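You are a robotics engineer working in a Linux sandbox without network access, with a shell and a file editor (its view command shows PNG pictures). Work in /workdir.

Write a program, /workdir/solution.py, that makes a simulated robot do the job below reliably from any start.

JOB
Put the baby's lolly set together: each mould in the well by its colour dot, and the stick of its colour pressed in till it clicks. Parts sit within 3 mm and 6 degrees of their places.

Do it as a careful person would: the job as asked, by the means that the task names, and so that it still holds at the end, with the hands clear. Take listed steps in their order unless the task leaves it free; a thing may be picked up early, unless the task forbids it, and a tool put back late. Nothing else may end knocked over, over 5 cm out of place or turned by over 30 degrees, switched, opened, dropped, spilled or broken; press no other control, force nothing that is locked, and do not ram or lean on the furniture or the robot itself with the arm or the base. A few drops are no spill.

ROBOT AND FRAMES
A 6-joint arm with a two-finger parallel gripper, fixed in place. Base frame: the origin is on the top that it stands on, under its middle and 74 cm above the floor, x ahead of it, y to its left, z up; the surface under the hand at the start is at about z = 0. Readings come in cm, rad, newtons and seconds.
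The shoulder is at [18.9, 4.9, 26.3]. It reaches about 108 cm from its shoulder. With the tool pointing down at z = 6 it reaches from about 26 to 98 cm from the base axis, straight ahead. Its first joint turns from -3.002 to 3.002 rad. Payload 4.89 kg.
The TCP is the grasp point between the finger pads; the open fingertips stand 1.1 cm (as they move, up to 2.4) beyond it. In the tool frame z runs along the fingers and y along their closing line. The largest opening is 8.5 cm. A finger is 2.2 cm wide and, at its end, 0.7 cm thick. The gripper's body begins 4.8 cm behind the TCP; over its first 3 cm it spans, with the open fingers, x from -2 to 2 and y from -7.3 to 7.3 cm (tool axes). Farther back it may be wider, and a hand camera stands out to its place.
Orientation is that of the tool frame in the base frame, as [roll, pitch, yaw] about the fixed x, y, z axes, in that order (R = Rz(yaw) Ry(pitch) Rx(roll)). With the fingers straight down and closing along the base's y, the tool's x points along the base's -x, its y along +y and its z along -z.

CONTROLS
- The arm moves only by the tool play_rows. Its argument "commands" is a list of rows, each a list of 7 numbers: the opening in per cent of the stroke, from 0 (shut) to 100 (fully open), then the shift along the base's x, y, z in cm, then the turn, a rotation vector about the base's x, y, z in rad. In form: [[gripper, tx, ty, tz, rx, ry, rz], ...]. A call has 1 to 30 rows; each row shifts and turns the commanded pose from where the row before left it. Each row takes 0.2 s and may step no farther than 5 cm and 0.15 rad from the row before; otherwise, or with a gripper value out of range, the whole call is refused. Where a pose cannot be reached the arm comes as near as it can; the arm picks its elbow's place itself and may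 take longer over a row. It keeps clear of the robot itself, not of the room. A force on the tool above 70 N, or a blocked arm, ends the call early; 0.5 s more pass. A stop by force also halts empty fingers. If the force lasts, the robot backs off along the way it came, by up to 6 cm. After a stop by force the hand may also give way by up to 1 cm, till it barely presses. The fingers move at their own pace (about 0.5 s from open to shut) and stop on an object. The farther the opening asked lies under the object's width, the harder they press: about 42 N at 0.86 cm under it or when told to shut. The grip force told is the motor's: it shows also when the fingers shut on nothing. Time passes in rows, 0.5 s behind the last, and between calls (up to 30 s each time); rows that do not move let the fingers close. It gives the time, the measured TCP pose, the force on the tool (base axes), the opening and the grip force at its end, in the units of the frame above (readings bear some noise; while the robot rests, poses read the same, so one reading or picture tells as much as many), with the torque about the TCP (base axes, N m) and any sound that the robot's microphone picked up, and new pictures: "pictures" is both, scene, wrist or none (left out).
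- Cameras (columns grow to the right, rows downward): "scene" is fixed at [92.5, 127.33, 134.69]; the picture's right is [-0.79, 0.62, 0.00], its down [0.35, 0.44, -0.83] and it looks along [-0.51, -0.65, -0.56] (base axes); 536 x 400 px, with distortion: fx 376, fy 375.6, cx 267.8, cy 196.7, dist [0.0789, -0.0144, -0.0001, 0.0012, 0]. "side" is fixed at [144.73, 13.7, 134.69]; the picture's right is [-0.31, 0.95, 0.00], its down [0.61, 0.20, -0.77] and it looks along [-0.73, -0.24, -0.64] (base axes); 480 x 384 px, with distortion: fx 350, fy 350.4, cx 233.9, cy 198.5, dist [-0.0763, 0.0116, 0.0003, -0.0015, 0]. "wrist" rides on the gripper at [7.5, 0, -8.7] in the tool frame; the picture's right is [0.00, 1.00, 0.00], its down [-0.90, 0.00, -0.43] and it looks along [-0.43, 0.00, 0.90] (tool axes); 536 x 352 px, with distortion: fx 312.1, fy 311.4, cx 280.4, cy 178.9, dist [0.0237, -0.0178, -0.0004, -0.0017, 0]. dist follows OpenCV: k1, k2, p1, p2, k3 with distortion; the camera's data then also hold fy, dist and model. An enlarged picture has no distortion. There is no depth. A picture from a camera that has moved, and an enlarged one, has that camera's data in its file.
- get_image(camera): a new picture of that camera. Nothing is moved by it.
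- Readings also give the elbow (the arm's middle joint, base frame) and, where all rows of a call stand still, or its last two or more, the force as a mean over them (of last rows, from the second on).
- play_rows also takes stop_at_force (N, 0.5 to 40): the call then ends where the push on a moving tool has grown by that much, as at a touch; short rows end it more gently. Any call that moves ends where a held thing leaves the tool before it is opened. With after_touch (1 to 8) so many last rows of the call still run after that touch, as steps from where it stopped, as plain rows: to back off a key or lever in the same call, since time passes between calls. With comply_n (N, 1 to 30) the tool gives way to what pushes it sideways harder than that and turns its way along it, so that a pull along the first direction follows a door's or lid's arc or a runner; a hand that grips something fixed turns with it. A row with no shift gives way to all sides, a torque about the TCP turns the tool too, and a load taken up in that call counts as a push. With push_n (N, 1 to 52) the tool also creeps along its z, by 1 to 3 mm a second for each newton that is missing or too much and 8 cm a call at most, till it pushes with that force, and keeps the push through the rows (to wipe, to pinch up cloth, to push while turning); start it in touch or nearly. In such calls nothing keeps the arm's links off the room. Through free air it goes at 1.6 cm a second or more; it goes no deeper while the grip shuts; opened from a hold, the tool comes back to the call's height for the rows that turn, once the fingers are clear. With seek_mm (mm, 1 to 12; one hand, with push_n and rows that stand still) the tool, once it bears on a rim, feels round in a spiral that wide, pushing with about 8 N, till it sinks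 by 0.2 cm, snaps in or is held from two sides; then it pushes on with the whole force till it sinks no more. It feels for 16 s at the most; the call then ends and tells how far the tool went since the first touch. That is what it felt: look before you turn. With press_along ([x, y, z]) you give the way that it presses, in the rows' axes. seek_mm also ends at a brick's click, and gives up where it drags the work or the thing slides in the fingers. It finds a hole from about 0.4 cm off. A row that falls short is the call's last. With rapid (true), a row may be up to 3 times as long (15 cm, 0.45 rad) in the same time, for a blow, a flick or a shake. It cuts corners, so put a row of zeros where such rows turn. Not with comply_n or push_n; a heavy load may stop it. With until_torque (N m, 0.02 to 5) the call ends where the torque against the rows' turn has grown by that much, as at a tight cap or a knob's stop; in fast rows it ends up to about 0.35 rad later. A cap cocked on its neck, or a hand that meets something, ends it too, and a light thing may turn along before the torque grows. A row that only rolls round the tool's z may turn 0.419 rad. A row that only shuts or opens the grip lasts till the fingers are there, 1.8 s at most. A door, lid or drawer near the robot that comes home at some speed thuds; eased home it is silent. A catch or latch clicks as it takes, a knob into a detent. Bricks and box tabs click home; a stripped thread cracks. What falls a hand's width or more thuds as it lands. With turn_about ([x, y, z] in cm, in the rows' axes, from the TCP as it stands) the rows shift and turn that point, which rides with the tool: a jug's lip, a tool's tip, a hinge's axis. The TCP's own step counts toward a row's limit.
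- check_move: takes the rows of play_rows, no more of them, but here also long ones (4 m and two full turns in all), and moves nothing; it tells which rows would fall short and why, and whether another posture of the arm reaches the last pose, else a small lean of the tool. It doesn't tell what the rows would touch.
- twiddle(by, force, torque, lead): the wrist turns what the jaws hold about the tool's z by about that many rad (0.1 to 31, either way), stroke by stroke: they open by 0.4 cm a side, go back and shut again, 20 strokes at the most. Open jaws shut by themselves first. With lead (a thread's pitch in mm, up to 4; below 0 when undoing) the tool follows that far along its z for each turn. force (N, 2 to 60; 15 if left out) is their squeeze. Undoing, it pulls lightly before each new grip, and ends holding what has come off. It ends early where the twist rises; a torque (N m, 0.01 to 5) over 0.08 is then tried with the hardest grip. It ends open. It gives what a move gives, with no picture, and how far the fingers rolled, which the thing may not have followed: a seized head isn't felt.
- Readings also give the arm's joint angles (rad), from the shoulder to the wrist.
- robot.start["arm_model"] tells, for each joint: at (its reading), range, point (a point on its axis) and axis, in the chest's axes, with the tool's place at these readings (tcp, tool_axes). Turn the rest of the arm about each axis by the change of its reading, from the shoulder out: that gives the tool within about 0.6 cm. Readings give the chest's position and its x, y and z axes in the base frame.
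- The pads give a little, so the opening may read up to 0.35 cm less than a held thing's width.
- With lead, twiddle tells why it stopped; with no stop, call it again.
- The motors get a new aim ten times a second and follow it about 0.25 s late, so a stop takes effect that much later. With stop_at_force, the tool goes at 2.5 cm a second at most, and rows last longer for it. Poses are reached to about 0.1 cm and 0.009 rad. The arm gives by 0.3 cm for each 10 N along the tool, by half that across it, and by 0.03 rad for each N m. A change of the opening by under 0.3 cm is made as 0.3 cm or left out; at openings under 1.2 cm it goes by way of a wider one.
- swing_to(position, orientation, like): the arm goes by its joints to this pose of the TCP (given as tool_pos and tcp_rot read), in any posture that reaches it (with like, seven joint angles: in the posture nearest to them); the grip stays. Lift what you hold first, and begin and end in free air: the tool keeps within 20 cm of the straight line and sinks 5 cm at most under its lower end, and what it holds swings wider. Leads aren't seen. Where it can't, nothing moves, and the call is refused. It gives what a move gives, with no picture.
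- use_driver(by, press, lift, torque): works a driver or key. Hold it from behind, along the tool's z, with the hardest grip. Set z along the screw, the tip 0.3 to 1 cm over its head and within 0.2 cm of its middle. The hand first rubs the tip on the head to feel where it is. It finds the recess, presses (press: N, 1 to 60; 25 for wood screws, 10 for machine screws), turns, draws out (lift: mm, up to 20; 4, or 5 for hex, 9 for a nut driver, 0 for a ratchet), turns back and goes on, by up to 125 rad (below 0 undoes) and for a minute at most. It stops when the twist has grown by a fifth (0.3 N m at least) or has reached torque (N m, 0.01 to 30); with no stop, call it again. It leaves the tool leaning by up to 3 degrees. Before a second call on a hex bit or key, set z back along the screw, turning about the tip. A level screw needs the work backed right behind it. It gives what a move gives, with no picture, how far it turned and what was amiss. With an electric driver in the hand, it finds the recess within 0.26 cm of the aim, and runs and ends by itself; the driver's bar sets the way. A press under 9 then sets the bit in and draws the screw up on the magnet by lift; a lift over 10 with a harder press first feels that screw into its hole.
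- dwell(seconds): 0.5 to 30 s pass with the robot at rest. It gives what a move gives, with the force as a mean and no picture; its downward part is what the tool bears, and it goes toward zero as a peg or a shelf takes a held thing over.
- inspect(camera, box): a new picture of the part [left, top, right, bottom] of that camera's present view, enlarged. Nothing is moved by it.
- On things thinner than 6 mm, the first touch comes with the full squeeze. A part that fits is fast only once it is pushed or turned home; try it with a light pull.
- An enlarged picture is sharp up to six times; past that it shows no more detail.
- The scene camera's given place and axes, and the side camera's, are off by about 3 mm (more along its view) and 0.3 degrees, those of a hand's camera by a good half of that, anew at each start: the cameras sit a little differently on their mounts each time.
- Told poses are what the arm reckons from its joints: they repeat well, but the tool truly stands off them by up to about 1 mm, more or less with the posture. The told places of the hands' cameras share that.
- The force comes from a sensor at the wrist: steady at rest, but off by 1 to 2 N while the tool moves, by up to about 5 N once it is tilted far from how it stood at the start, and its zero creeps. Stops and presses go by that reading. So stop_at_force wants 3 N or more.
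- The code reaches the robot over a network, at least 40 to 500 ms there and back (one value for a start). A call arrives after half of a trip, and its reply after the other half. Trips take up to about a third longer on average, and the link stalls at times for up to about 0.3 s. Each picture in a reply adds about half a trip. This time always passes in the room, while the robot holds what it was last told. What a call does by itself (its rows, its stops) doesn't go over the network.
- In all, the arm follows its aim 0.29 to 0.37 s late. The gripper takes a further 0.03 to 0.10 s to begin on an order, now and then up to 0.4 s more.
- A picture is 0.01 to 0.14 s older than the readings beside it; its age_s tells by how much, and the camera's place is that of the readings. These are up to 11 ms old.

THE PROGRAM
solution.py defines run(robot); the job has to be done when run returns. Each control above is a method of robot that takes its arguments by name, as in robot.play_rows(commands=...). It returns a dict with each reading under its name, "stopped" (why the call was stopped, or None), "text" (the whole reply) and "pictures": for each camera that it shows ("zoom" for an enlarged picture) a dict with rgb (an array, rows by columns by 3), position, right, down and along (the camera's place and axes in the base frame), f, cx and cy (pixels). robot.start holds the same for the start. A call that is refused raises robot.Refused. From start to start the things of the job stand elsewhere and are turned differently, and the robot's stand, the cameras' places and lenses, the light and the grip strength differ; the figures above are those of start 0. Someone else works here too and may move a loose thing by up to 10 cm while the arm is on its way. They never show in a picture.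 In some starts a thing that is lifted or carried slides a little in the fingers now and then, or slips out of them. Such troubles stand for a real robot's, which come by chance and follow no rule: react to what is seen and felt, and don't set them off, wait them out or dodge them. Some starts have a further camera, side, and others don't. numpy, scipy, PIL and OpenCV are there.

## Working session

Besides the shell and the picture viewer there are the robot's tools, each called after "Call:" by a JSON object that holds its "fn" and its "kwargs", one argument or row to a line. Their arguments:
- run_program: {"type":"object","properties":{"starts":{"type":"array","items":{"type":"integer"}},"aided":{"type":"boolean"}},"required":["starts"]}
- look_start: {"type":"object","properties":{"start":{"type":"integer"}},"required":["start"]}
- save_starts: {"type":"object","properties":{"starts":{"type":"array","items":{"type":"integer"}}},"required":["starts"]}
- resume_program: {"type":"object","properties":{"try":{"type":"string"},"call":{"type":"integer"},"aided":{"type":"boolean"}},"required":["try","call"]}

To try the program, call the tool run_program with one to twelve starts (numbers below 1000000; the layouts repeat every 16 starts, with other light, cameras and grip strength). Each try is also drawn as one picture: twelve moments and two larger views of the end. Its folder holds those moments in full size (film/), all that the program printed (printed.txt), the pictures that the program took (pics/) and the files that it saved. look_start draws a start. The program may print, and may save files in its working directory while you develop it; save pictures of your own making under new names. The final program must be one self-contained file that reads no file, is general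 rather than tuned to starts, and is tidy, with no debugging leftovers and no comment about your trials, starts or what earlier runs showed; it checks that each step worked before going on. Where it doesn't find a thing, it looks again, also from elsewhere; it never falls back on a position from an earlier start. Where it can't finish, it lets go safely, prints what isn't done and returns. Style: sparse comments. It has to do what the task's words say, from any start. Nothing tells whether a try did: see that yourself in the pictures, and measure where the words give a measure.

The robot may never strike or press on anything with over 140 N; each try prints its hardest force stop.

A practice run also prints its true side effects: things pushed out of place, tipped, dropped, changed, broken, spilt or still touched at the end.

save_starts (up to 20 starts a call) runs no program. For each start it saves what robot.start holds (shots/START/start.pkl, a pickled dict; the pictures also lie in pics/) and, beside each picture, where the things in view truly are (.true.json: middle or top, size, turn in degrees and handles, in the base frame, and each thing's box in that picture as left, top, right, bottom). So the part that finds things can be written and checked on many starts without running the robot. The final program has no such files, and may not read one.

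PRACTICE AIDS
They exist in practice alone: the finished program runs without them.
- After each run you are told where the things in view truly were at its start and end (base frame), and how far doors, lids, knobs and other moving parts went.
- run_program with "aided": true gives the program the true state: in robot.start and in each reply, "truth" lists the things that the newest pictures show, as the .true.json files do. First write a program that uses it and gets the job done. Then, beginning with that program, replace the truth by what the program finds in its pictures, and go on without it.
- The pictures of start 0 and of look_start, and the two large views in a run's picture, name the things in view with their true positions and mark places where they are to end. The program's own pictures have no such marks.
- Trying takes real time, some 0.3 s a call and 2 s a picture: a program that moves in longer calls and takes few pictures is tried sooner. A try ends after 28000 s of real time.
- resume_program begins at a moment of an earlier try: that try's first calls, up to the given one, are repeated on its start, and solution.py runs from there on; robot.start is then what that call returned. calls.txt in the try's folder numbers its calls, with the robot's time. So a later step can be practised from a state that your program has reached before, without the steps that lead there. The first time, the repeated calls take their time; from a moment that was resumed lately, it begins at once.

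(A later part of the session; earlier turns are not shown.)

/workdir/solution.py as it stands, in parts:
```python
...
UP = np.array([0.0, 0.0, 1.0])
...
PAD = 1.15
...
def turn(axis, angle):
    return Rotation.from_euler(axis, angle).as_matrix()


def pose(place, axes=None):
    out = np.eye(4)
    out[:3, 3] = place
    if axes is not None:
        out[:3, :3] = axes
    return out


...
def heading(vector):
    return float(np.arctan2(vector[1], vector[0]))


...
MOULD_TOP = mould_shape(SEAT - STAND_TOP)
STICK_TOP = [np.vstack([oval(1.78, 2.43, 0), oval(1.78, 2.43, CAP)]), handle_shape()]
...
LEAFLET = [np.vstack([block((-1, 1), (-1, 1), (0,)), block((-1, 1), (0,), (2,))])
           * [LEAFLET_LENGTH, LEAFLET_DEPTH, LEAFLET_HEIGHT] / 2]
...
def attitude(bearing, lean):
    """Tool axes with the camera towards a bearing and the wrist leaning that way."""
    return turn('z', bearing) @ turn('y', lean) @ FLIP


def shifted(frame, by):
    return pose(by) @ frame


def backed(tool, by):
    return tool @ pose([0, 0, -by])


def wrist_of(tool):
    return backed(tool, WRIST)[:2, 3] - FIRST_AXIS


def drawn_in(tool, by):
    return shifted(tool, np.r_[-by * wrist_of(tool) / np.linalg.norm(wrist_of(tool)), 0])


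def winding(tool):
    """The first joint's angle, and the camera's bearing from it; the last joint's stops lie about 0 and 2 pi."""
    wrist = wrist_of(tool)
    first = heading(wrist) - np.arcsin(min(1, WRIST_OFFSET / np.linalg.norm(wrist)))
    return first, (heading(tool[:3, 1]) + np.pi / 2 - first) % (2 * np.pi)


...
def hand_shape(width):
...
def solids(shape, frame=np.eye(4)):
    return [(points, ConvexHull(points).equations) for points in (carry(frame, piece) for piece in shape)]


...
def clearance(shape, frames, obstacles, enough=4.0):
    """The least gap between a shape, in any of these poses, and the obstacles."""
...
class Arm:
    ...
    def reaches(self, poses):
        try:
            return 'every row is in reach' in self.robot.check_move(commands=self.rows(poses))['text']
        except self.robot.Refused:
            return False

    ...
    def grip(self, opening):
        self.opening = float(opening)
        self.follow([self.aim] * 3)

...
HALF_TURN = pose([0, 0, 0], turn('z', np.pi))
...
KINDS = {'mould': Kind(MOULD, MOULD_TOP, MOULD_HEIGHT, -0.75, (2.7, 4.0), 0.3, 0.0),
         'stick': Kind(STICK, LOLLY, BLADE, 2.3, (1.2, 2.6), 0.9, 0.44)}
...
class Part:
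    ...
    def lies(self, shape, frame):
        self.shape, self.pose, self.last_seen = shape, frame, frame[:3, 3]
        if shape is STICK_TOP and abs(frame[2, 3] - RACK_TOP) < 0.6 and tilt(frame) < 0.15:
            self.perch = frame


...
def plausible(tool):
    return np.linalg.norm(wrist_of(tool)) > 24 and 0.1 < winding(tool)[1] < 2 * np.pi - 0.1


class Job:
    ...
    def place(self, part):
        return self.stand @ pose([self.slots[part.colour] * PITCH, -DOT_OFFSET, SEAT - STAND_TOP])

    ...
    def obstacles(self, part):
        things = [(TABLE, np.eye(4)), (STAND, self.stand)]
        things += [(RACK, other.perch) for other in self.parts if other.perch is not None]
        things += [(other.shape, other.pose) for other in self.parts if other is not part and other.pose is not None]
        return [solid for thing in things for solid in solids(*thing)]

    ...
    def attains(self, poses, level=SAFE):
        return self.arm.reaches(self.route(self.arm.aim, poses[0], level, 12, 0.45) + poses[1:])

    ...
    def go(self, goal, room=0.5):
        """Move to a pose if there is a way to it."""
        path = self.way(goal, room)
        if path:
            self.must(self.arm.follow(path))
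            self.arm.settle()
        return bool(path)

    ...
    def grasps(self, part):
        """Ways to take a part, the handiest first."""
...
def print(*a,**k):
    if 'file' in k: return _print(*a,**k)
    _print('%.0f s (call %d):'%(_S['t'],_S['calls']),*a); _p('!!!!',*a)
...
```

Call:
{"fn": "run_program", "kwargs": {
  "starts": [2001,2009,2003,2011,2004,2005,2006,2007,2012,2013,2014,2015]
}}

```text
start 2001: the program ran to its end; ended at 457 s after 510 calls; force stops 0; side effects: none; picture: runs/017_start2001/film.png
truly, at the start (base frame, cm): lolly stand middle [41.8, 9.1, 1.8], turned -130.0 degrees; red lolly mould middle [75.8, 26.1, 3.5], turned -143.0 degrees; yellow lolly mould middle [61.6, 26.6, 3.5], turned -143.0 degrees; green lolly mould middle [70.3, 33.3, 3.5], turned -143.0 degrees; blue lolly mould middle [67.0, 19.5, 3.5], turned -143.0 degrees; purple lolly mould middle [68.7, 26.4, 3.5], turned -143.0 degrees; red lolly stick middle [34.0, -25.5, 5.1], turned -42.0 degrees; yellow lolly stick middle [22.0, -14.6, 5.1], turned -42.0 degrees; green lolly stick middle [30.0, -21.9, 5.1], turned -42.0 degrees; blue lolly stick middle [18.0, -11.0, 5.1], turned -42.0 degrees; purple lolly stick middle [26.0, -18.3, 5.1], turned -42.0 degrees; cream stick tray middle [26.0, -18.3, 2.8], turned -132.0 degrees; leaflet middle [63.3, -12.3, 13.3], turned -135.0 degrees
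truly, at the end (base frame, cm): lolly stand middle [41.8, 9.1, 1.8], turned -130.0 degrees; red lolly mould middle [49.8, 17.5, 3.9], turned -129.0 degrees; yellow lolly mould middle [46.0, 13.2, 3.9], turned -129.0 degrees; green lolly mould middle [42.4, 8.7, 3.9], turned -128.0 degrees; blue lolly mould middle [38.8, 4.1, 3.9], turned -129.0 degrees; purple lolly mould middle [35.0, -0.3, 3.9], turned -129.0 degrees; red lolly stick middle [49.7, 17.6, 6.5], turned -130.0 degrees; yellow lolly stick middle [46.0, 13.2, 6.6], turned -130.0 degrees; green lolly stick middle [42.4, 8.6, 6.5], turned -130.0 degrees; blue lolly stick middle [18.0, -11.0, 5.1], turned -42.0 degrees; purple lolly stick middle [35.0, -0.3, 6.6], turned -129.0 degrees; leaflet middle [63.3, -12.3, 13.3], turned -135.0 degrees; cream stick tray middle [26.0, -18.3, 2.8], turned -132.0 degrees; cream mould tray middle [68.7, 26.4, 0.7], turned -143.0 degrees
316 s (call 255): blue stick: the arm was stopped
318 s (call 271): blue stick: there is no room to grasp the blue stick
321 s (call 287): blue stick: there is no room to grasp the blue stick
324 s (call 303): blue stick: there is no room to grasp the blue stick
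328 s (call 319): blue stick: there is no room to grasp the blue stick
331 s (call 335): blue stick: there is no room to grasp the blue stick
432 s (call 410): blue stick: the arm was stopped
435 s (call 425): blue stick: there is no room to grasp the blue stick
438 s (call 440): blue stick: there is no room to grasp the blue stick
441 s (call 455): blue stick: there is no room to grasp the blue stick
444 s (call 470): blue stick: there is no room to grasp the blue stick
447 s (call 485): blue stick: there is no room to grasp the blue stick
457 s (call 490): Not done: blue stick

start 2009: the program ran to its end; ended at 478 s after 348 calls; force stops 0; side effects: none; picture: runs/017_start2009/film.png
truly, at the start (base frame, cm): lolly stand middle [44.6, 6.4, 1.8], turned -135.0 degrees; red lolly mould middle [73.6, 26.2, 3.5], turned -135.0 degrees; yellow lolly mould middle [59.4, 24.8, 3.5], turned -135.0 degrees; green lolly mould middle [67.2, 32.5, 3.5], turned -135.0 degrees; blue lolly mould middle [65.8, 18.4, 3.5], turned -135.0 degrees; purple lolly mould middle [66.5, 25.5, 3.5], turned -135.0 degrees; red lolly stick middle [34.4, -25.0, 5.1], turned -52.0 degrees; yellow lolly stick middle [24.3, -12.3, 5.1], turned -52.0 degrees; green lolly stick middle [31.0, -20.8, 5.1], turned -52.0 degrees; blue lolly stick middle [20.9, -8.1, 5.1], turned -52.0 degrees; purple lolly stick middle [27.7, -16.6, 5.1], turned -52.0 degrees; cream mould tray middle [66.5, 25.5, 0.7], turned -135.0 degrees
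truly, at the end (base frame, cm): lolly stand middle [44.6, 6.4, 1.8], turned -135.0 degrees; red lolly mould middle [53.4, 14.0, 3.9], turned -135.0 degrees; yellow lolly mould middle [49.3, 9.9, 3.9], turned -135.0 degrees; green lolly mould middle [45.2, 5.7, 3.9], turned -135.0 degrees; blue lolly mould middle [41.1, 1.8, 3.9], turned -135.0 degrees; purple lolly mould middle [37.1, -2.4, 3.9], turned -135.0 degrees; red lolly stick middle [53.4, 14.0, 6.5], turned -135.0 degrees; yellow lolly stick middle [49.3, 9.9, 6.5], turned 44.0 degrees; green lolly stick middle [45.2, 5.8, 6.5], turned -135.0 degrees; blue lolly stick middle [41.2, 1.8, 6.5], turned 46.0 degrees; purple lolly stick middle [37.1, -2.5, 6.5], turned -135.0 degrees; leaflet middle [63.7, -12.2, 13.3], turned -135.0 degrees; cream stick tray middle [27.6, -16.6, 2.8], turned -141.0 degrees; cream mould tray middle [66.5, 25.5, 0.7], turned -135.0 degrees
478 s (call 348): The lolly set is put together.

start 2003: the program ran to its end; ended at 576 s after 341 calls; force stops 0; side effects: none; picture: runs/017_start2003/film.png
truly, at the start (base frame, cm): lolly stand middle [49.3, -19.2, 1.8], turned -161.0 degrees; red lolly mould middle [84.9, -21.5, 3.5], turned -168.0 degrees; yellow lolly mould middle [72.3, -15.0, 3.5], turned -168.0 degrees; green lolly mould middle [83.0, -12.7, 3.5], turned -168.0 degrees; blue lolly mould middle [74.2, -23.8, 3.5], turned -168.0 degrees; purple lolly mould middle [78.6, -18.2, 3.5], turned -168.0 degrees; red lolly stick middle [18.5, -34.4, 5.1], turned -102.0 degrees; yellow lolly stick middle [21.8, -18.5, 5.1], turned -102.0 degrees; green lolly stick middle [19.6, -29.1, 5.1], turned -102.0 degrees; blue lolly stick middle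 [22.9, -13.2, 5.1], turned -102.0 degrees; purple lolly stick middle [20.7, -23.8, 5.1], turned -102.0 degrees
truly, at the end (base frame, cm): lolly stand middle [49.3, -19.2, 1.8], turned -161.0 degrees; red lolly mould middle [60.5, -16.1, 3.9], turned -161.0 degrees; yellow lolly mould middle [55.0, -18.0, 3.9], turned -160.0 degrees; green lolly mould middle [49.6, -19.9, 3.9], turned -161.0 degrees; blue lolly mould middle [44.2, -21.8, 3.9], turned -160.0 degrees; purple lolly mould middle [38.7, -23.7, 3.9], turned -161.0 degrees; red lolly stick middle [60.5, -16.0, 6.5], turned 19.0 degrees; yellow lolly stick middle [55.0, -18.1, 6.5], turned 20.0 degrees; green lolly stick middle [49.7, -19.9, 6.6], turned 20.0 degrees; blue lolly stick middle [44.2, -21.8, 6.5], turned 19.0 degrees; purple lolly stick middle [38.7, -23.8, 6.5], turned 19.0 degrees; leaflet middle [50.2, -46.4, 13.3], turned 180.0 degrees; cream stick tray middle [20.7, -23.8, 2.8], turned 168.0 degrees; cream mould tray middle [78.6, -18.2, 0.7], turned -168.0 degrees
575 s (call 341): The lolly set is put together.

start 2011: the program ran to its end; ended at 422 s after 343 calls; force stops 0; side effects: none; picture: runs/017_start2011/film.png
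truly, at the start (base frame, cm): lolly stand middle [49.8, -19.6, 1.8], turned -179.0 degrees; red lolly mould middle [88.7, -24.5, 3.5], turned -171.0 degrees; yellow lolly mould middle [76.4, -17.4, 3.5], turned -171.0 degrees; green lolly mould middle [87.2, -15.6, 3.5], turned -171.0 degrees; blue lolly mould middle [77.8, -26.3, 3.5], turned -171.0 degrees; purple lolly mould middle [82.5, -20.9, 3.5], turned -171.0 degrees; red lolly stick middle [23.2, -35.3, 5.1], turned -90.0 degrees; yellow lolly stick middle [23.2, -19.1, 5.1], turned -90.0 degrees; green lolly stick middle [23.2, -29.9, 5.1], turned -90.0 degrees; blue lolly stick middle [23.2, -13.7, 5.1], turned -90.0 degrees; purple lolly stick middle [23.2, -24.5, 5.1], turned -90.0 degrees; cream mould tray middle [82.5, -20.9, 0.7], turned -171.0 degrees
truly, at the end (base frame, cm): lolly stand middle [49.8, -19.6, 1.8], turned -179.0 degrees; red lolly mould middle [61.4, -20.3, 3.9], turned -179.0 degrees; yellow lolly mould middle [55.6, -20.3, 3.9], turned -179.0 degrees; green lolly mould middle [49.8, -20.4, 3.9], turned -180.0 degrees; blue lolly mould middle [44.0, -20.5, 3.9], turned -179.0 degrees; purple lolly mould middle [38.3, -20.6, 3.9], turned -179.0 degrees; red lolly stick middle [61.4, -20.3, 6.6], turned -179.0 degrees; yellow lolly stick middle [55.6, -20.2, 6.5], turned 1.0 degrees; green lolly stick middle [49.8, -20.3, 6.5], turned 1.0 degrees; blue lolly stick middle [44.0, -20.4, 6.5], turned 1.0 degrees; purple lolly stick middle [38.3, -20.6, 6.6], turned 1.0 degrees; leaflet middle [50.2, -46.4, 13.3], turned 180.0 degrees; cream stick tray middle [23.2, -24.5, 2.8], turned 180.0 degrees; cream mould tray middle [82.5, -20.9, 0.7], turned -171.0 degrees; orange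 bar middle [55.6, -13.4, -22.7], turned 180.0 degrees; red bar middle [61.0, -13.4, -22.7], turned 180.0 degrees
422 s (call 343): The lolly set is put together.

start 2004: the program ran to its end; ended at 435 s after 340 calls; force stops 0; side effects: none; picture: runs/017_start2004/film.png
truly, at the start (base frame, cm): lolly stand middle [47.5, -20.7, 1.8], turned 159.0 degrees; red lolly mould middle [82.0, -31.4, 3.5], turned 180.0 degrees; yellow lolly mould middle [71.0, -22.3, 3.5], turned 180.0 degrees; green lolly mould middle [82.0, -22.4, 3.5], turned 180.0 degrees; blue lolly mould middle [71.0, -31.3, 3.5], turned 180.0 degrees; purple lolly mould middle [76.5, -26.9, 3.5], turned 180.0 degrees; red lolly stick middle [18.1, -38.7, 5.1], turned -91.0 degrees; yellow lolly stick middle [18.5, -22.5, 5.1], turned -91.0 degrees; green lolly stick middle [18.3, -33.3, 5.1], turned -91.0 degrees; blue lolly stick middle [18.6, -17.1, 5.1], turned -91.0 degrees; purple lolly stick middle [18.4, -27.9, 5.1], turned -91.0 degrees; cream stick tray middle [18.4, -27.9, 2.8], turned 179.0 degrees; leaflet middle [46.7, -50.0, 13.3], turned 180.0 degrees
truly, at the end (base frame, cm): lolly stand middle [47.5, -20.7, 1.8], turned 159.0 degrees; red lolly mould middle [58.0, -25.4, 3.9], turned 159.0 degrees; yellow lolly mould middle [52.6, -23.4, 3.9], turned 159.0 degrees; green lolly mould middle [47.2, -21.3, 3.9], turned 159.0 degrees; blue lolly mould middle [41.7, -19.3, 3.9], turned 159.0 degrees; purple lolly mould middle [36.3, -17.2, 3.9], turned 158.0 degrees; red lolly stick middle [58.1, -25.4, 6.5], turned -21.0 degrees; yellow lolly stick middle [52.6, -23.3, 6.5], turned -21.0 degrees; green lolly stick middle [47.2, -21.3,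 6.6], turned -21.0 degrees; blue lolly stick middle [41.7, -19.3, 6.5], turned -21.0 degrees; purple lolly stick middle [36.3, -17.1, 6.6], turned -21.0 degrees; leaflet middle [46.7, -50.0, 13.3], turned 180.0 degrees; cream stick tray middle [18.4, -27.9, 2.8], turned 179.0 degrees; cream mould tray middle [76.5, -26.9, 0.7], turned 180.0 degrees
435 s (call 340): The lolly set is put together.

start 2005: the program ran to its end; ended at 421 s after 343 calls; force stops 0; side effects: none; picture: runs/017_start2005/film.png
truly, at the start (base frame, cm): lolly stand middle [46.1, -22.0, 1.8], turned 178.0 degrees; red lolly mould middle [83.8, -31.7, 3.5], turned 170.0 degrees; yellow lolly mould middle [74.4, -21.0, 3.5], turned 170.0 degrees; green lolly mould middle [85.3, -22.8, 3.5], turned 170.0 degrees; blue lolly mould middle [72.9, -29.8, 3.5], turned 170.0 degrees; purple lolly mould middle [79.1, -26.3, 3.5], turned 170.0 degrees; red lolly stick middle [16.7, -38.2, 5.1], turned -98.0 degrees; yellow lolly stick middle [19.0, -22.2, 5.1], turned -98.0 degrees; green lolly stick middle [17.5, -32.9, 5.1], turned -98.0 degrees; blue lolly stick middle [19.8, -16.8, 5.1], turned -98.0 degrees; purple lolly stick middle [18.3, -27.5, 5.1], turned -98.0 degrees; cream mould tray middle [79.1, -26.3, 0.7], turned 170.0 degrees
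truly, at the end (base frame, cm): lolly stand middle [46.1, -22.0, 1.8], turned 178.0 degrees; red lolly mould middle [57.7, -23.2, 3.9], turned 179.0 degrees; yellow lolly mould middle [51.9, -23.0, 3.9], turned 178.0 degrees; green lolly mould middle [46.1, -22.7, 3.9], turned 178.0 degrees; blue lolly mould middle [40.3, -22.6, 3.9], turned 178.0 degrees; purple lolly mould middle [34.4, -22.3, 3.9], turned 178.0 degrees; red lolly stick middle [57.7, -23.2, 6.6], turned -2.0 degrees; yellow lolly stick middle [51.9, -22.9, 6.5], turned -2.0 degrees; green lolly stick middle [46.1, -22.6, 6.5], turned -2.0 degrees; blue lolly stick middle [40.3, -22.5, 6.5], turned -2.0 degrees; purple lolly stick middle [34.4, -22.2, 6.5], turned -2.0 degrees; leaflet middle [46.7, -50.0, 13.3], turned 180.0 degrees; cream stick tray middle [18.2, -27.5, 2.8], turned 172.0 degrees; cream mould tray middle [79.1, -26.3, 0.7], turned 170.0 degrees
421 s (call 343): The lolly set is put together.

start 2006: the program ran to its end; ended at 485 s after 345 calls; force stops 0; side effects: none; picture: runs/017_start2006/film.png
truly, at the start (base frame, cm): lolly stand middle [46.7, -23.5, 1.8], turned 180.0 degrees; red lolly mould middle [82.8, -30.5, 3.5], turned -176.0 degrees; yellow lolly mould middle [71.2, -22.4, 3.5], turned -176.0 degrees; green lolly mould middle [82.1, -21.5, 3.5], turned -176.0 degrees; blue lolly mould middle [71.9, -31.3, 3.5], turned -176.0 degrees; purple lolly mould middle [77.0, -26.4, 3.5], turned -176.0 degrees; red lolly stick middle [17.8, -37.9, 5.1], turned -90.0 degrees; yellow lolly stick middle [17.8, -21.7, 5.1], turned -90.0 degrees; green lolly stick middle [17.8, -32.5, 5.1], turned -90.0 degrees; blue lolly stick middle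 [17.8, -16.3, 5.1], turned -90.0 degrees; purple lolly stick middle [17.8, -27.1, 5.1], turned -90.0 degrees; leaflet middle [46.7, -50.0, 13.3], turned 180.0 degrees; cream stick tray middle [17.8, -27.1, 2.8], turned -180.0 degrees
truly, at the end (base frame, cm): lolly stand middle [46.7, -23.5, 1.8], turned 180.0 degrees; red lolly mould middle [58.4, -24.3, 3.9], turned -180.0 degrees; yellow lolly mould middle [52.6, -24.4, 3.9], turned 179.0 degrees; green lolly mould middle [46.7, -24.3, 3.9], turned -180.0 degrees; blue lolly mould middle [40.9, -24.3, 3.9], turned -180.0 degrees; purple lolly mould middle [35.1, -24.3, 3.9], turned -180.0 degrees; red lolly stick middle [58.4, -24.3, 6.5], turned -180.0 degrees; yellow lolly stick middle [52.6, -24.3, 6.5], turned 0.0 degrees; green lolly stick middle [46.7, -24.3, 6.6], turned 0.0 degrees; blue lolly stick middle [40.9, -24.3, 6.6], turned 0.0 degrees; purple lolly stick middle [35.1, -24.3, 6.5], turned 0.0 degrees; leaflet middle [46.7, -50.0, 13.3], turned 180.0 degrees; cream stick tray middle [17.8, -27.2, 2.8], turned -180.0 degrees; cream mould tray middle [77.0, -26.4, 0.7], turned -176.0 degrees
484 s (call 345): The lolly set is put together.

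start 2007: the program ran to its end; ended at 475 s after 341 calls; force stops 0; side effects: none; picture: runs/017_start2007/film.png
truly, at the start (base frame, cm): lolly stand middle [46.5, -22.7, 1.8], turned -179.0 degrees; red lolly mould middle [83.1, -31.4, 3.5], turned -176.0 degrees; yellow lolly mould middle [71.4, -23.2, 3.5], turned -176.0 degrees; green lolly mould middle [82.4, -22.4, 3.5], turned -176.0 degrees; blue lolly mould middle [72.1, -32.2, 3.5], turned -176.0 degrees; purple lolly mould middle [77.2, -27.3, 3.5], turned -176.0 degrees; red lolly stick middle [19.7, -38.8, 5.1], turned -90.0 degrees; yellow lolly stick middle [19.7, -22.6, 5.1], turned -90.0 degrees; green lolly stick middle [19.7, -33.4, 5.1], turned -90.0 degrees; blue lolly stick middle [19.7, -17.2, 5.1], turned -90.0 degrees; purple lolly stick middle [19.7, -28.0, 5.1], turned -90.0 degrees; leaflet middle [46.7, -50.0, 13.3], turned 180.0 degrees; cream stick tray middle [19.7, -28.0, 2.8], turned 180.0 degrees
truly, at the end (base frame, cm): lolly stand middle [46.5, -22.7, 1.8], turned -179.0 degrees; red lolly mould middle [58.1, -23.3, 3.9], turned -179.0 degrees; yellow lolly mould middle [52.2, -23.4, 3.9], turned -179.0 degrees; green lolly mould middle [46.5, -23.6, 3.9], turned -178.0 degrees; blue lolly mould middle [40.8, -23.6, 3.9], turned -178.0 degrees; purple lolly mould middle [34.9, -23.9, 3.9], turned -178.0 degrees; red lolly stick middle [58.1, -23.3, 6.5], turned 2.0 degrees; yellow lolly stick middle [52.2, -23.3, 6.6], turned 1.0 degrees; green lolly stick middle [46.5, -23.6, 6.5], turned 2.0 degrees; blue lolly stick middle [40.8, -23.6, 6.6], turned 1.0 degrees; purple lolly stick middle [34.9, -23.8, 6.6], turned 2.0 degrees;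 leaflet middle [46.7, -50.0, 13.3], turned 180.0 degrees; cream stick tray middle [19.7, -28.0, 2.8], turned -180.0 degrees; cream mould tray middle [77.2, -27.3, 0.7], turned -176.0 degrees; orange bar middle [52.1, -16.9, -22.7], turned 180.0 degrees; red bar middle [57.5, -16.9, -22.7], turned 180.0 degrees
474 s (call 341): The lolly set is put together.

start 2012: the program ran to its end; ended at 515 s after 341 calls; force stops 0; side effects: none; picture: runs/017_start2012/film.png
truly, at the start (base frame, cm): lolly stand middle [49.7, -23.8, 1.8], turned -175.0 degrees; red lolly mould middle [86.7, -33.3, 3.5], turned -170.0 degrees; yellow lolly mould middle [74.3, -26.4, 3.5], turned -170.0 degrees; green lolly mould middle [85.1, -24.5, 3.5], turned -170.0 degrees; blue lolly mould middle [75.9, -35.3, 3.5], turned -170.0 degrees; purple lolly mould middle [80.5, -29.9, 3.5], turned -170.0 degrees; red lolly stick middle [19.3, -41.1, 5.1], turned -101.0 degrees; yellow lolly stick middle [22.4, -25.2, 5.1], turned -101.0 degrees; green lolly stick middle [20.3, -35.8, 5.1], turned -101.0 degrees; blue lolly stick middle [23.4, -19.9, 5.1], turned -101.0 degrees; purple lolly stick middle [21.3, -30.5, 5.1], turned -101.0 degrees; cream stick tray middle [21.3, -30.5, 2.8], turned 169.0 degrees; leaflet middle [50.2, -53.5, 13.3], turned 180.0 degrees
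truly, at the end (base frame, cm): lolly stand middle [49.7, -23.8, 1.8], turned -175.0 degrees; red lolly mould middle [61.4, -23.5, 3.9], turned -174.0 degrees; yellow lolly mould middle [55.6, -24.0, 3.9], turned -174.0 degrees; green lolly mould middle [49.9, -24.6, 3.9], turned -174.0 degrees; blue lolly mould middle [44.0, -25.1, 3.9], turned -174.0 degrees; purple lolly mould middle [38.3, -25.7, 3.9], turned -174.0 degrees; red lolly stick middle [61.4, -23.5, 6.6], turned 5.0 degrees; yellow lolly stick middle [55.6, -23.9, 6.6], turned 5.0 degrees; green lolly stick middle [49.9, -24.6, 6.6], turned 6.0 degrees; blue lolly stick middle [44.0, -25.1, 6.5], turned 5.0 degrees; purple lolly stick middle [38.3, -25.7, 6.5], turned -175.0 degrees; leaflet middle [50.2, -53.5, 13.3], turned 180.0 degrees; cream stick tray middle [21.3, -30.5, 2.8], turned 169.0 degrees; cream mould tray middle [80.5, -29.9, 0.7], turned -170.0 degrees
515 s (call 341): The lolly set is put together.

start 2013: the program ran to its end; ended at 462 s after 341 calls; force stops 0; side effects: none; picture: runs/017_start2013/film.png
truly, at the start (base frame, cm): lolly stand middle [46.7, -23.5, 1.8], turned 180.0 degrees; red lolly mould middle [81.4, -28.3, 3.5], turned -178.0 degrees; yellow lolly mould middle [70.0, -19.8, 3.5], turned -178.0 degrees; green lolly mould middle [81.0, -19.3, 3.5], turned -178.0 degrees; blue lolly mould middle [70.4, -28.7, 3.5], turned -178.0 degrees; purple lolly mould middle [75.7, -24.0, 3.5], turned -178.0 degrees; red lolly stick middle [16.7, -38.6, 5.1], turned -94.0 degrees; yellow lolly stick middle [17.9, -22.4, 5.1], turned -94.0 degrees; green lolly stick middle [17.1, -33.2, 5.1], turned -94.0 degrees; blue lolly stick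 middle [18.3, -17.1, 5.1], turned -94.0 degrees; purple lolly stick middle [17.5, -27.8, 5.1], turned -94.0 degrees; cream mould tray middle [75.7, -24.0, 0.7], turned -178.0 degrees
truly, at the end (base frame, cm): lolly stand middle [46.7, -23.5, 1.8], turned 180.0 degrees; red lolly mould middle [58.2, -24.2, 3.9], turned 180.0 degrees; yellow lolly mould middle [52.4, -24.2, 3.9], turned 180.0 degrees; green lolly mould middle [46.6, -24.2, 3.9], turned 178.0 degrees; blue lolly mould middle [40.8, -24.3, 3.9], turned 180.0 degrees; purple lolly mould middle [35.0, -24.2, 3.9], turned 180.0 degrees; red lolly stick middle [58.2, -24.2, 6.5], turned 0.0 degrees; yellow lolly stick middle [52.4, -24.2, 6.6], turned 0.0 degrees; green lolly stick middle [46.6, -24.2, 6.5], turned 0.0 degrees; blue lolly stick middle [40.8, -24.2, 6.5], turned 0.0 degrees; purple lolly stick middle [35.0, -24.1, 6.5], turned 0.0 degrees; leaflet middle [46.7, -50.0, 13.3], turned 180.0 degrees; cream stick tray middle [17.5, -27.8, 2.8], turned 176.0 degrees; cream mould tray middle [75.7, -24.0, 0.7], turned -178.0 degrees; wooden thumb knob middle [46.7, -12.6, -21.3], turned 180.0 degrees; wooden thumb knob middle [41.3, -12.9, -21.3], turned 180.0 degrees
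462 s (call 341): The lolly set is put together.

start 2014: the program ran to its end; ended at 423 s after 338 calls; force stops 0; side effects: none; picture: runs/017_start2014/film.png
truly, at the start (base frame, cm): lolly stand middle [46.7, -23.5, 1.8], turned 180.0 degrees; red lolly mould middle [81.8, -29.0, 3.5], turned -177.0 degrees; yellow lolly mould middle [70.3, -20.7, 3.5], turned -177.0 degrees; green lolly mould middle [81.3, -20.0, 3.5], turned -177.0 degrees; blue lolly mould middle [70.8, -29.7, 3.5], turned -177.0 degrees; purple lolly mould middle [76.1, -24.9, 3.5], turned -177.0 degrees; red lolly stick middle [19.7, -38.8, 5.1], turned -90.0 degrees; yellow lolly stick middle [19.7, -22.6, 5.1], turned -90.0 degrees; green lolly stick middle [19.7, -33.4, 5.1], turned -90.0 degrees; blue lolly stick middle [19.7, -17.2, 5.1], turned -90.0 degrees; purple lolly stick middle [19.7, -28.0, 5.1], turned -90.0 degrees; cream stick tray middle [19.7, -28.0, 2.8], turned 180.0 degrees; leaflet middle [46.7, -50.0, 13.3], turned 180.0 degrees
truly, at the end (base frame, cm): lolly stand middle [46.7, -23.5, 1.8], turned -180.0 degrees; red lolly mould middle [58.2, -24.3, 3.9], turned -180.0 degrees; yellow lolly mould middle [52.5, -24.3, 3.9], turned -179.0 degrees; green lolly mould middle [46.7, -24.3, 3.9], turned 180.0 degrees; blue lolly mould middle [40.9, -24.2, 3.9], turned 180.0 degrees; purple lolly mould middle [35.1, -24.3, 3.9], turned -180.0 degrees; red lolly stick middle [58.2, -24.3, 6.6], turned 0.0 degrees; yellow lolly stick middle [52.5, -24.2, 6.5], turned 0.0 degrees; green lolly stick middle [46.7, -24.2, 6.5], turned 0.0 degrees; blue lolly stick middle [40.9, -24.2, 6.6], turned 0.0 degrees; purple lolly stick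 middle [35.1, -24.2, 6.6], turned 0.0 degrees; leaflet middle [46.7, -50.0, 13.3], turned 180.0 degrees; cream stick tray middle [19.6, -28.0, 2.8], turned 180.0 degrees; cream mould tray middle [76.1, -24.9, 0.7], turned -177.0 degrees
423 s (call 338): The lolly set is put together.

start 2015: the program ran to its end; ended at 456 s after 342 calls; force stops 0; side effects: none; picture: runs/017_start2015/film.png
truly, at the start (base frame, cm): lolly stand middle [46.5, -23.2, 1.8], turned -177.0 degrees; red lolly mould middle [81.2, -30.0, 3.5], turned 180.0 degrees; yellow lolly mould middle [70.2, -21.0, 3.5], turned 180.0 degrees; green lolly mould middle [81.2, -21.0, 3.5], turned 180.0 degrees; blue lolly mould middle [70.2, -30.0, 3.5], turned 180.0 degrees; purple lolly mould middle [75.7, -25.5, 3.5], turned 180.0 degrees; red lolly stick middle [14.3, -37.5, 5.1], turned -106.0 degrees; yellow lolly stick middle [18.7, -21.9, 5.1], turned -106.0 degrees; green lolly stick middle [15.8, -32.3, 5.1], turned -106.0 degrees; blue lolly stick middle [20.2, -16.7, 5.1], turned -106.0 degrees; purple lolly stick middle [17.2, -27.1, 5.1], turned -106.0 degrees; cream stick tray middle [17.2, -27.1, 2.8], turned 164.0 degrees; leaflet middle [46.7, -50.0, 13.3], turned 180.0 degrees
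truly, at the end (base frame, cm): lolly stand middle [46.5, -23.2, 1.8], turned -177.0 degrees; red lolly mould middle [58.2, -23.3, 3.9], turned -177.0 degrees; yellow lolly mould middle [52.4, -23.6, 3.9], turned -177.0 degrees; green lolly mould middle [46.6, -24.0, 3.9], turned -177.0 degrees; blue lolly mould middle [40.8, -24.2, 3.9], turned -177.0 degrees; purple lolly mould middle [35.0, -24.6, 3.9], turned -177.0 degrees; red lolly stick middle [58.2, -23.3, 6.6], turned 3.0 degrees; yellow lolly stick middle [52.4, -23.6, 6.6], turned 3.0 degrees; green lolly stick middle [46.6, -24.0, 6.6], turned 3.0 degrees; blue lolly stick middle [40.8, -24.2, 6.6], turned 3.0 degrees; purple lolly stick middle [35.0, -24.5, 6.5], turned 3.0 degrees; leaflet middle [46.7, -50.0, 13.3], turned 180.0 degrees; cream stick tray middle [17.2, -27.1, 2.8], turned 164.0 degrees; cream mould tray middle [75.7, -25.5, 0.7], turned 180.0 degrees
456 s (call 342): The lolly set is put together.
```

```bash
cd /workdir; grep -n "" runs/017_start2001/trace.txt | awk -F: '$0 ~ /!!!! blue stick: the arm/ && !f {f=1; print $1}' ; n=$(grep -n '!!!! blue stick: the arm' runs/017_start2001/trace.txt | head -1 | cut -d: -f1); sed -n "$((n-16)),$((n+8))p" runs/017_start2001/trace.txt | cut -c1-330; echo; grep -n "" runs/017_start2009/trace.txt | grep -A22 "approach" | grep -B3 -A12 "blue stick" | cut -c1-250 | head -40
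```

```text
280
 295.8 #240 _follow<seat 2 [38.83 4.02 10.71] F [-0.3 0.1 0.1] M [-0.04 -0.03 0.04] w 2.64 17.4 j7 0.393 
 299.9 #241 _follow<seat 18 [38.82 4.04 6.98] F [0.1 0.1 -0.4] M [-0.04 0.02 0.03] w 2.64 17.3 j7 0.393 stopped in row 18: the force on the tool changed by as much as was asked; the commanded pose now lies on the row's line, as far along as the tool got
 301.3 #242 _follow<let_go 3 [38.82 4.04 6.98] F [-0.2 0.3 -0.3] M [-0.08 -0.03 0.03] w 3.35 0.1 j7 0.384 
 303.0 #243 _follow<set_down 5 [38.85 4.04 13.94] F [0.3 0.3 -0.3] M [-0.07 0.05 0.01] w 3.35 0.1 j7 0.384 
 303.0 #244 LOOK v057 handle<attempt drift [-0.03 0.04 -0.04] bearing 141 slant 1
 303.0      fit inspect<handle blue mould score 1.00 [38.81 3.99 3.91] yaw 50.1 tilt 0.0 moved [0.123 0.007]
 303.0 #245 check approach<pick 10 would fall short: row 9, 10 (row 9: the arm would meet the robot's body; short by 4.2 cm and 0.0 rad; no clear posture reaches the last pose from here; it does with the tool turned by [0.122, 0.14, -0
 303.0 #246 check approach<pick 18 would fall short: row 11, 12, 13, 14, 15, 16, 17, 18 (row 11: the arm would meet the robot's body; short by 4.4 cm and 0.105 rad; no clear posture reaches the last pose from here; it does with the too
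 303.0 #248 check delivery<approach 9 would fall short: row 7, 8, 9 (row 7: the arm would meet the robot's body; short by 0.6 cm and 0.0 rad; no clear posture reaches the last pose from here; it does with the tool turned by [-0.157, -0.19
 309.7 #251 _follow<approach 27 [21.54 -14.14 17.78] F [0.0 0.2 0.0] M [-0.05 -0.06 0.03] w 4.24 0.1 j7 2.728 
 309.7 #252 LOOK v058 pick<handle drift [-0.01 0.04 0.00] bearing -42 slant 25
 309.7      fit remeasure<pick blue stick score 1.00 [17.82 -10.90 4.88] yaw -41.1 tilt 0.1 moved [0.276 0.018]
 312.9 #253 _follow<pick 12 [19.64 -12.49 12.81] F [-0.1 -0.3 0.0] M [0.01 -0.07 0.01] w 4.24 0.1 j7 2.676 
 312.9 #254 LOOK v059 pick<handle drift [0.02 -0.02 0.01] bearing -41 slant 25
 312.9      fit remeasure<pick blue stick score 1.00 [17.87 -10.95 5.01] yaw -42.3 tilt 0.1 moved [0.150 0.020]
 315.6 #255 _follow<pick 9 [18.47 -11.46 9.58] F [-0.1 0.2 0.1] M [-0.05 -0.06 0.03] w 4.24 0.0 j7 2.655 out of reach, approached as far as the arm can: row 9 (row 9: the arm would meet the robot's body; short by 0.5 cm and 0.0 rad)
 315.6 !!!! blue stick: the arm was stopped
 316.6 #256 _follow<withdraw 2 [19.35 -12.26 12.19] F [-0.4 0.3 -0.5] M [-0.06 -0.08 0.01] w 4.28 0.0 j7 2.677 
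 317.6 #257 _follow<withdraw 2 [19.35 -12.28 14.92] F [-0.4 0.1 -0.7] M [-0.03 -0.09 0.01] w 4.28 0.1 j7 2.677 
 317.6 #258 check approach<pick 9 would fall short: row 8, 9 (row 8: the arm would meet the robot's body; short by 4.2 cm and 0.0 rad; no clear posture reaches the last pose from here; it does with the tool turned by [0.122, 0.122, -0
 317.6 #259 check approach<pick 6 would fall short: row 5, 6 (row 5: the arm would meet the robot's body; short by 1.1 cm and 0.0 rad; another posture of the arm reaches the last pose)
 317.6 #260 check approach<pick 9 would fall short: row 8, 9 (row 8: the arm would meet the robot's body; short by 1.8 cm and 0.0 rad; another posture of the arm reaches the last pose)
 317.6 #261 check approach<pick 6 would fall short: row 5, 6 (row 5: the arm would meet the robot's body; short by 1.0 cm and 0.0 rad; another posture of the arm reaches the last pose)
 317.6 #262 check approach<pick 6 would fall short: row 5, 6 (row 5: the arm would meet the robot's body; short by 0.8 cm and 0.0 rad; another posture of the arm reaches the last pose)
 317.6 #263 check approach<pick 6 would fall short: row 5, 6 (row 5: the arm would meet the robot's body; short by 0.7 cm and 0.0 rad; another posture of the arm reaches the last pose)

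274: 330.6 #251 check delivery<approach 9 would fall short: row 8, 9 (row 8: the arm would meet the robot's body; short by 1.6 cm and 0.0 rad; no clear posture reaches the last pose from here; it does with the tool turned by [-0.175, -0.175, 
275: 338.7 #254 _follow<approach 27 [24.36 -11.40 18.22] F [0.5 0.4 -0.8] M [-0.01 0.07 0.01] w 4.17 0.1 j7 2.897 
276: 338.7 #255 LOOK v059 pick<handle drift [0.04 -0.04 -0.01] bearing -46 slant 25
277: 338.7      fit remeasure<pick blue stick score 1.00 [20.79 -8.03 4.94] yaw -52.0 tilt 0.0 moved [0.444 0.112]
278: 342.2 #256 _follow<pick 12 [22.28 -9.93 12.86] F [-0.3 -0.1 -0.3] M [0.06 -0.04 -0.06] w 4.17 0.0 j7 2.918 
279: 342.2 #257 LOOK v060 pick<handle drift [0.02 -0.02 -0.00] bearing -52 slant 25
280: 342.2      fit remeasure<pick blue stick score 0.99 [20.82 -8.03 4.98] yaw -52.6 tilt 0.1 moved [0.052 0.011]
281: 345.1 #258 _follow<pick 9 [21.13 -8.43 8.86] F [-0.7 -0.3 -0.2] M [0.05 -0.10 -0.07] w 4.17 0.0 j7 2.909 
282: 345.1 #259 LOOK v061 pick<handle drift [0.01 -0.01 0.02] bearing -53 slant 25
283: 345.1      fit remeasure<pick blue stick score 1.00 [20.77 -8.02 4.98] yaw -53.4 tilt 0.1 moved [0.051 0.014]
284: 346.4 #260 _follow<pick 1 [21.00 -8.47 8.83] F [-0.2 -0.1 0.0] M [0.01 -0.03 -0.04] w 4.17 0.1 j7 2.911 
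285: 348.3 #261 _follow<clasp 3 [21.00 -8.46 8.84] F [-0.5 -0.1 1.1] M [0.04 -0.12 -0.07] w 2.64 25.8 j7 2.911 
286: 350.7 #262 _follow<deliver 8 [21.01 -8.39 20.43] F [-0.7 -0.7 -0.6] M [0.12 -0.07 -0.11] w 2.64 25.5 j7 2.909 
287: 357.5 #264 _follow<travel 28 [39.86 2.86 19.68] F [0.2 -0.2 -0.9] M [0.04 0.01 0.00] w 2.64 25.0 j7 0.429 
288: 357.5 #265 LOOK v062 see_stand<deliver drift [0.00 -0.02 0.04] bearing 135 slant 6
289: 357.5      stand True 4 [44.63 6.32 3.60] 44.96 shift [0.002 -0.003 0.000] mount [0.15 0.18 0.19]
290: 357.5 #266 check delivery<deliver 9 would fall short: row 8, 9 (row 8: the arm would meet the robot's body; short by 1.9 cm and 0.0 rad; no clear posture reaches the last pose from here; it does with the tool turned by [-0.175, -0.175, 
291: 362.1 #269 _follow<travel 15 [41.41 2.00 20.46] F [0.9 0.3 0.0] M [-0.04 0.07 -0.01] w 2.64 26.2 j7 2.3 
292: 362.1 #270 LOOK v063 deliver<handle drift [-0.01 -0.00 0.01] bearing 45 slant 25
293: 362.1      stand False 2 [44.63 6.32 3.60] 44.96 shift [0.000 0.000 0.000] mount [0.15 0.18 0.19]
294: 362.1      fit check_grip<deliver blue stick score 1.00 [41.09 1.64 16.70] yaw 45.5 tilt 0.6 slide [-0.03 0.04 -0.07 0.00 0.01 -0.01]
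295: 365.2 #271 _follow<deliver 10 [41.39 2.00 15.94] F [0.3 0.5 0.0] M [-0.08 -0.02 0.03] w 2.64 26.1 j7 2.307 
296: 367.6 #272 _follow<deliver 8 [41.41 1.97 13.17] F [0.7 0.4 0.6] M [-0.06 0.02 0.02] w 2.64 25.9 j7 2.307 
297: 369.2 #273 _follow<press 4 [41.40 1.96 12.74] F [0.6 0.2 1.6] M [-0.08 0.09 0.01] w 2.64 26.1 j7 2.307 
--
311: 389.9 #289 _follow<approach 15 [66.30 25.71 16.80] F [0.8 0.7 -1.5] M [-0.09 0.08 0.01] w 4.32 0.0 j7 0.993 
312: 389.9 #290 LOOK v065 pick<handle drift [-0.05 0.01 -0.03] bearing 134 slant 0
313: 389.9      fit remeasure<pick purple mould score 0.93 [66.56 25.37 3.38] yaw 44.7 tilt 0.1 moved [0.366 0.005]
314: 393.2 #291 _follow<pick 11 [66.54 25.40 11.42] F [0.7 0.7 -0.4] M [-0.09 0.10 0.03] w 4.32 0.1 j7 0.979 
315: 393.2 #292 LOOK v066 pick<handle drift [-0.01 0.02 0.03] bearing 135 slant 0
316: 393.2      fit remeasure<pick purple mould score 0.97 [66.53 25.44 3.50] yaw 45.3 tilt 0.0 moved [0.144 0.010]
317: 396.1 #293 _follow<pick 9 [66.51 25.39 7.05] F [0.1 0.2 -0.4] M [0.00 0.01 0.04] w 4.32 0.1 j7 0.97 
318: 396.1 #294 LOOK v067 pick<handle drift [-0.01 -0.04 0.04] bearing 135 slant 0
```

```bash
cd /workdir; cp solution.py /tmp/sol_keep.py; cat src/[a-y]_*.py > solution.py; cat >> solution.py <<'E'

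def run(robot):
    job=Job(robot); arm=job.arm
    job.stand=pose([41.8,9.1,3.6],turn('z',np.radians(50)))@pose([0,3.1,0]); job.slots=dict(red=2,yellow=1,green=0,blue=-1,purple=-2)
    job.leaflet=solids(LEAFLET,pose([63.3,-12.3,0],turn('z',np.radians(45))))
    P={str(p):p for p in job.parts}
    for c,xy in dict(red=(34,-25.5),yellow=(22,-14.6),green=(30,-21.9),blue=(18,-11),purple=(26,-18.3)).items():
        P[c+' stick'].lies(STICK_TOP,pose([*xy,5.6],turn('z',np.radians(-42))))
    for c in ('red','yellow','green'):
        for n in KINDS: P[c+' '+n].lies(KINDS[n].seated,job.place(P[c+' '+n]))
    P['blue mould'].lies(MOULD_TOP,job.place(P['blue mould']))
    part=P['blue stick']; obst=job.obstacles(part)
    job.go(pose([35,-5,30],attitude(np.pi,0)))
    def margin(poses):
        last=None
        for m in (-1,0,0.5,1,2,4):
            if not job.attains([drawn_in(f,m) for f in poses]): break
            last=m
        return last
    for g in job.grasps(part):
        tool=part.pose@g.tool
        poses=[backed(tool,b) for b in (10,7,4.5,2,0)]+[shifted(tool,UP*z) for z in (4,8,12)]
        cl=clearance(hand_shape(g.width+0.9),poses,obst)
        s='w %.1f bearing %.0f slant %.0f lean %s r %.1f wind %.2f clear %.2f'%(g.width,np.degrees(heading(tool[:,1])+np.pi/2),np.degrees(np.arccos(-tool[2,2])),'+' if tool[2,0]<0 else '-',np.linalg.norm(wrist_of(tool)),winding(tool)[1],cl)
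        if cl>0:
            s+=' margin %s'%margin(poses[::2])
            for flip in (np.eye(4),HALF_TURN):
                t=job.place(part)@flip@g.tool; ps=[shifted(t,UP*z) for z in (10,4,0)]
                c2=clearance(hand_shape(g.width+.7),ps+[backed(t,7)],obst)
                s+=' | r %.1f wind %.2f clear %.2f'%(np.linalg.norm(wrist_of(t)),winding(t)[1],c2)
                if c2>-1 and plausible(t): s+=' margin %s'%margin(ps)
        print(s)
E
```

```text
(no output)
```

Call:
{"fn": "resume_program", "kwargs": {
  "try": "017_start2001",
  "call": 3
}}

```text
start 2001: the program ran to its end; ended at 27 s after 159 calls; force stops 0; side effects: none; picture: runs/018_start2001/film.png
truly, at the start (base frame, cm): lolly stand middle [41.8, 9.1, 1.8], turned -130.0 degrees; red lolly mould middle [75.8, 26.1, 3.5], turned -143.0 degrees; yellow lolly mould middle [61.6, 26.6, 3.5], turned -143.0 degrees; green lolly mould middle [70.3, 33.3, 3.5], turned -143.0 degrees; blue lolly mould middle [67.0, 19.5, 3.5], turned -143.0 degrees; purple lolly mould middle [68.7, 26.4, 3.5], turned -143.0 degrees; red lolly stick middle [34.0, -25.5, 5.1], turned -42.0 degrees; yellow lolly stick middle [22.0, -14.6, 5.1], turned -42.0 degrees; green lolly stick middle [30.0, -21.9, 5.1], turned -42.0 degrees; blue lolly stick middle [18.0, -11.0, 5.1], turned -42.0 degrees; purple lolly stick middle [26.0, -18.3, 5.1], turned -42.0 degrees; cream stick tray middle [26.0, -18.3, 2.8], turned -132.0 degrees; leaflet middle [63.3, -12.3, 13.3], turned -135.0 degrees
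truly, at the end (base frame, cm): lolly stand middle [41.8, 9.1, 1.8], turned -130.0 degrees; red lolly mould middle [75.8, 26.1, 3.5], turned -143.0 degrees; yellow lolly mould middle [61.6, 26.6, 3.5], turned -143.0 degrees; green lolly mould middle [70.3, 33.3, 3.5], turned -143.0 degrees; blue lolly mould middle [67.0, 19.5, 3.5], turned -143.0 degrees; purple lolly mould middle [68.7, 26.4, 3.5], turned -143.0 degrees; red lolly stick middle [34.0, -25.5, 5.1], turned -42.0 degrees; yellow lolly stick middle [22.0, -14.6, 5.1], turned -42.0 degrees; green lolly stick middle [30.0, -21.9, 5.1], turned -42.0 degrees; blue lolly stick middle [18.0, -11.0, 5.1], turned -42.0 degrees; purple lolly stick middle [26.0, -18.3, 5.1], turned -42.0 degrees; cream stick tray middle [26.0, -18.3, 2.8], turned -132.0 degrees; leaflet middle [63.3, -12.3, 13.3], turned -135.0 degrees
w 1.2 bearing 48 slant 48 lean + r 24.8 wind 1.29 clear 0.66 margin None | r 24.4 wind 2.30 clear 0.65 margin None | r 47.8 wind 6.04 clear 0.65 margin 4
w 1.2 bearing 228 slant 48 lean + r 25.0 wind 6.14 clear 0.66 margin None | r 47.8 wind 6.04 clear 0.65 margin 4 | r 24.4 wind 2.30 clear 0.65 margin None
w 2.6 bearing -42 slant 25 lean + r 27.0 wind 0.52 clear 0.81 margin 1 | r 41.5 wind 0.90 clear 0.79 margin 4 | r 26.1 wind 4.71 clear 0.79 margin -1
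w 1.2 bearing 48 slant 55 lean + r 26.3 wind 1.20 clear 0.69 margin -1 | r 24.2 wind 2.22 clear 0.69 margin None | r 49.5 wind 6.05 clear 0.69 margin 4
w 1.2 bearing 228 slant 55 lean + r 26.5 wind 6.15 clear 0.69 margin None | r 49.5 wind 6.05 clear 0.69 margin 4 | r 24.2 wind 2.22 clear 0.69 margin None
w 2.6 bearing -42 slant 32 lean + r 29.7 wind 0.47 clear 0.76 margin 1 | r 43.8 wind 0.85 clear 0.74 margin 4 | r 24.8 wind 4.83 clear 0.74 margin None
w 2.6 bearing -42 slant 40 lean + r 32.6 wind 0.43 clear 0.72 margin 0.5 | r 46.3 wind 0.80 clear 0.64 margin 4 | r 23.7 wind 4.97 clear 0.71
w 2.6 bearing -42 slant 48 lean + r 35.1 wind 0.40 clear 0.11 margin 0.5 | r 48.5 wind 0.76 clear -0.46 margin 4 | r 23.0 wind 5.10 clear 0.71
w 2.6 bearing -42 slant 55 lean + r 37.0 wind 0.37 clear -0.59
w 1.2 bearing 48 slant 45 lean - r 24.3 wind 2.99 clear 0.65 margin None | r 47.0 wind 2.89 clear 0.65 margin 4 | r 24.6 wind 5.47 clear 0.65 margin None
w 1.2 bearing 228 slant 45 lean - r 24.1 wind 4.47 clear 0.65 margin None | r 24.6 wind 5.47 clear 0.65 margin None | r 47.0 wind 2.89 clear 0.65 margin 4
w 2.6 bearing 138 slant 25 lean - r 27.0 wind 3.67 clear 0.81 margin 1 | r 41.5 wind 4.04 clear 0.79 margin 4 | r 26.1 wind 1.57 clear 0.79 margin -1
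w 1.2 bearing 48 slant 55 lean - r 26.5 wind 3.01 clear 0.69 margin None | r 49.5 wind 2.91 clear 0.69 margin 4 | r 24.2 wind 5.36 clear 0.69 margin None
w 1.2 bearing 228 slant 55 lean - r 26.3 wind 4.35 clear 0.69 margin -1 | r 24.2 wind 5.36 clear 0.69 margin None | r 49.5 wind 2.91 clear 0.69 margin 4
w 2.6 bearing 138 slant 35 lean - r 30.8 wind 3.60 clear 0.74 margin 1 | r 44.7 wind 3.97 clear 0.72 margin 4 | r 24.4 wind 1.75 clear 0.72 margin None
w 2.6 bearing 138 slant 45 lean - r 34.2 wind 3.55 clear 0.72 margin 0.5 | r 47.7 wind 3.91 clear 0.71 margin 4 | r 23.2 wind 1.91 clear 0.71
w 2.6 bearing 138 slant 55 lean - r 37.0 wind 3.52 clear 0.75 margin 1 | r 50.2 wind 3.87 clear 0.51 margin 4 | r 22.6 wind 2.05 clear 0.74
```

```bash
cd /workdir; cat src/[a-y]_*.py > solution.py; cat >> solution.py <<'E'

def run(robot):
    job=Job(robot); arm=job.arm
    job.go(pose([35,-5,30],attitude(np.pi,0)))
    P=pose([18,-11,5.6],turn('z',np.radians(-42)))
    job.go(P@backed(pose(UP*2.3,attitude(0,.5)),12))
    def margin(tool):
        lo,hi=-2,4
        for _ in range(5):
            m=(lo+hi)/2
            if arm.reaches([backed(drawn_in(tool,m),6),drawn_in(tool,m)]): lo=m
            else: hi=m
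        return lo
    for lean in (25,32,40,48):
        s='lean %d:'%lean
        for op,up in ((1.5,0),(3.5,0),(3.8,0),(4.2,0),(8,0),(3.5,0.6),(3.5,3)):
            arm.opening=op
            s+='  op %.1f up %.1f: %.2f'%(op,up,margin(P@backed(pose(UP*(2.3+up),attitude(0,np.radians(lean))),PAD)))
        print(s)
    arm.grip(4.2)
    for op in (1.5,4.2):
        arm.opening=op; print('really 4.2, asked',op,margin(P@backed(pose(UP*2.3,attitude(0,np.radians(32))),PAD)))
    arm.grip(3.5)
    for op in (1.5,3.5,4.2):
        arm.opening=op; print('really 3.5, asked',op,margin(P@backed(pose(UP*2.3,attitude(0,np.radians(32))),PAD)))
    arm.grip(8)
    for op in (1.5,3.5,8):
        arm.opening=op; print('really 8, asked',op,margin(P@backed(pose(UP*2.3,attitude(0,np.radians(32))),PAD)))
E
```

```text
(no output)
```

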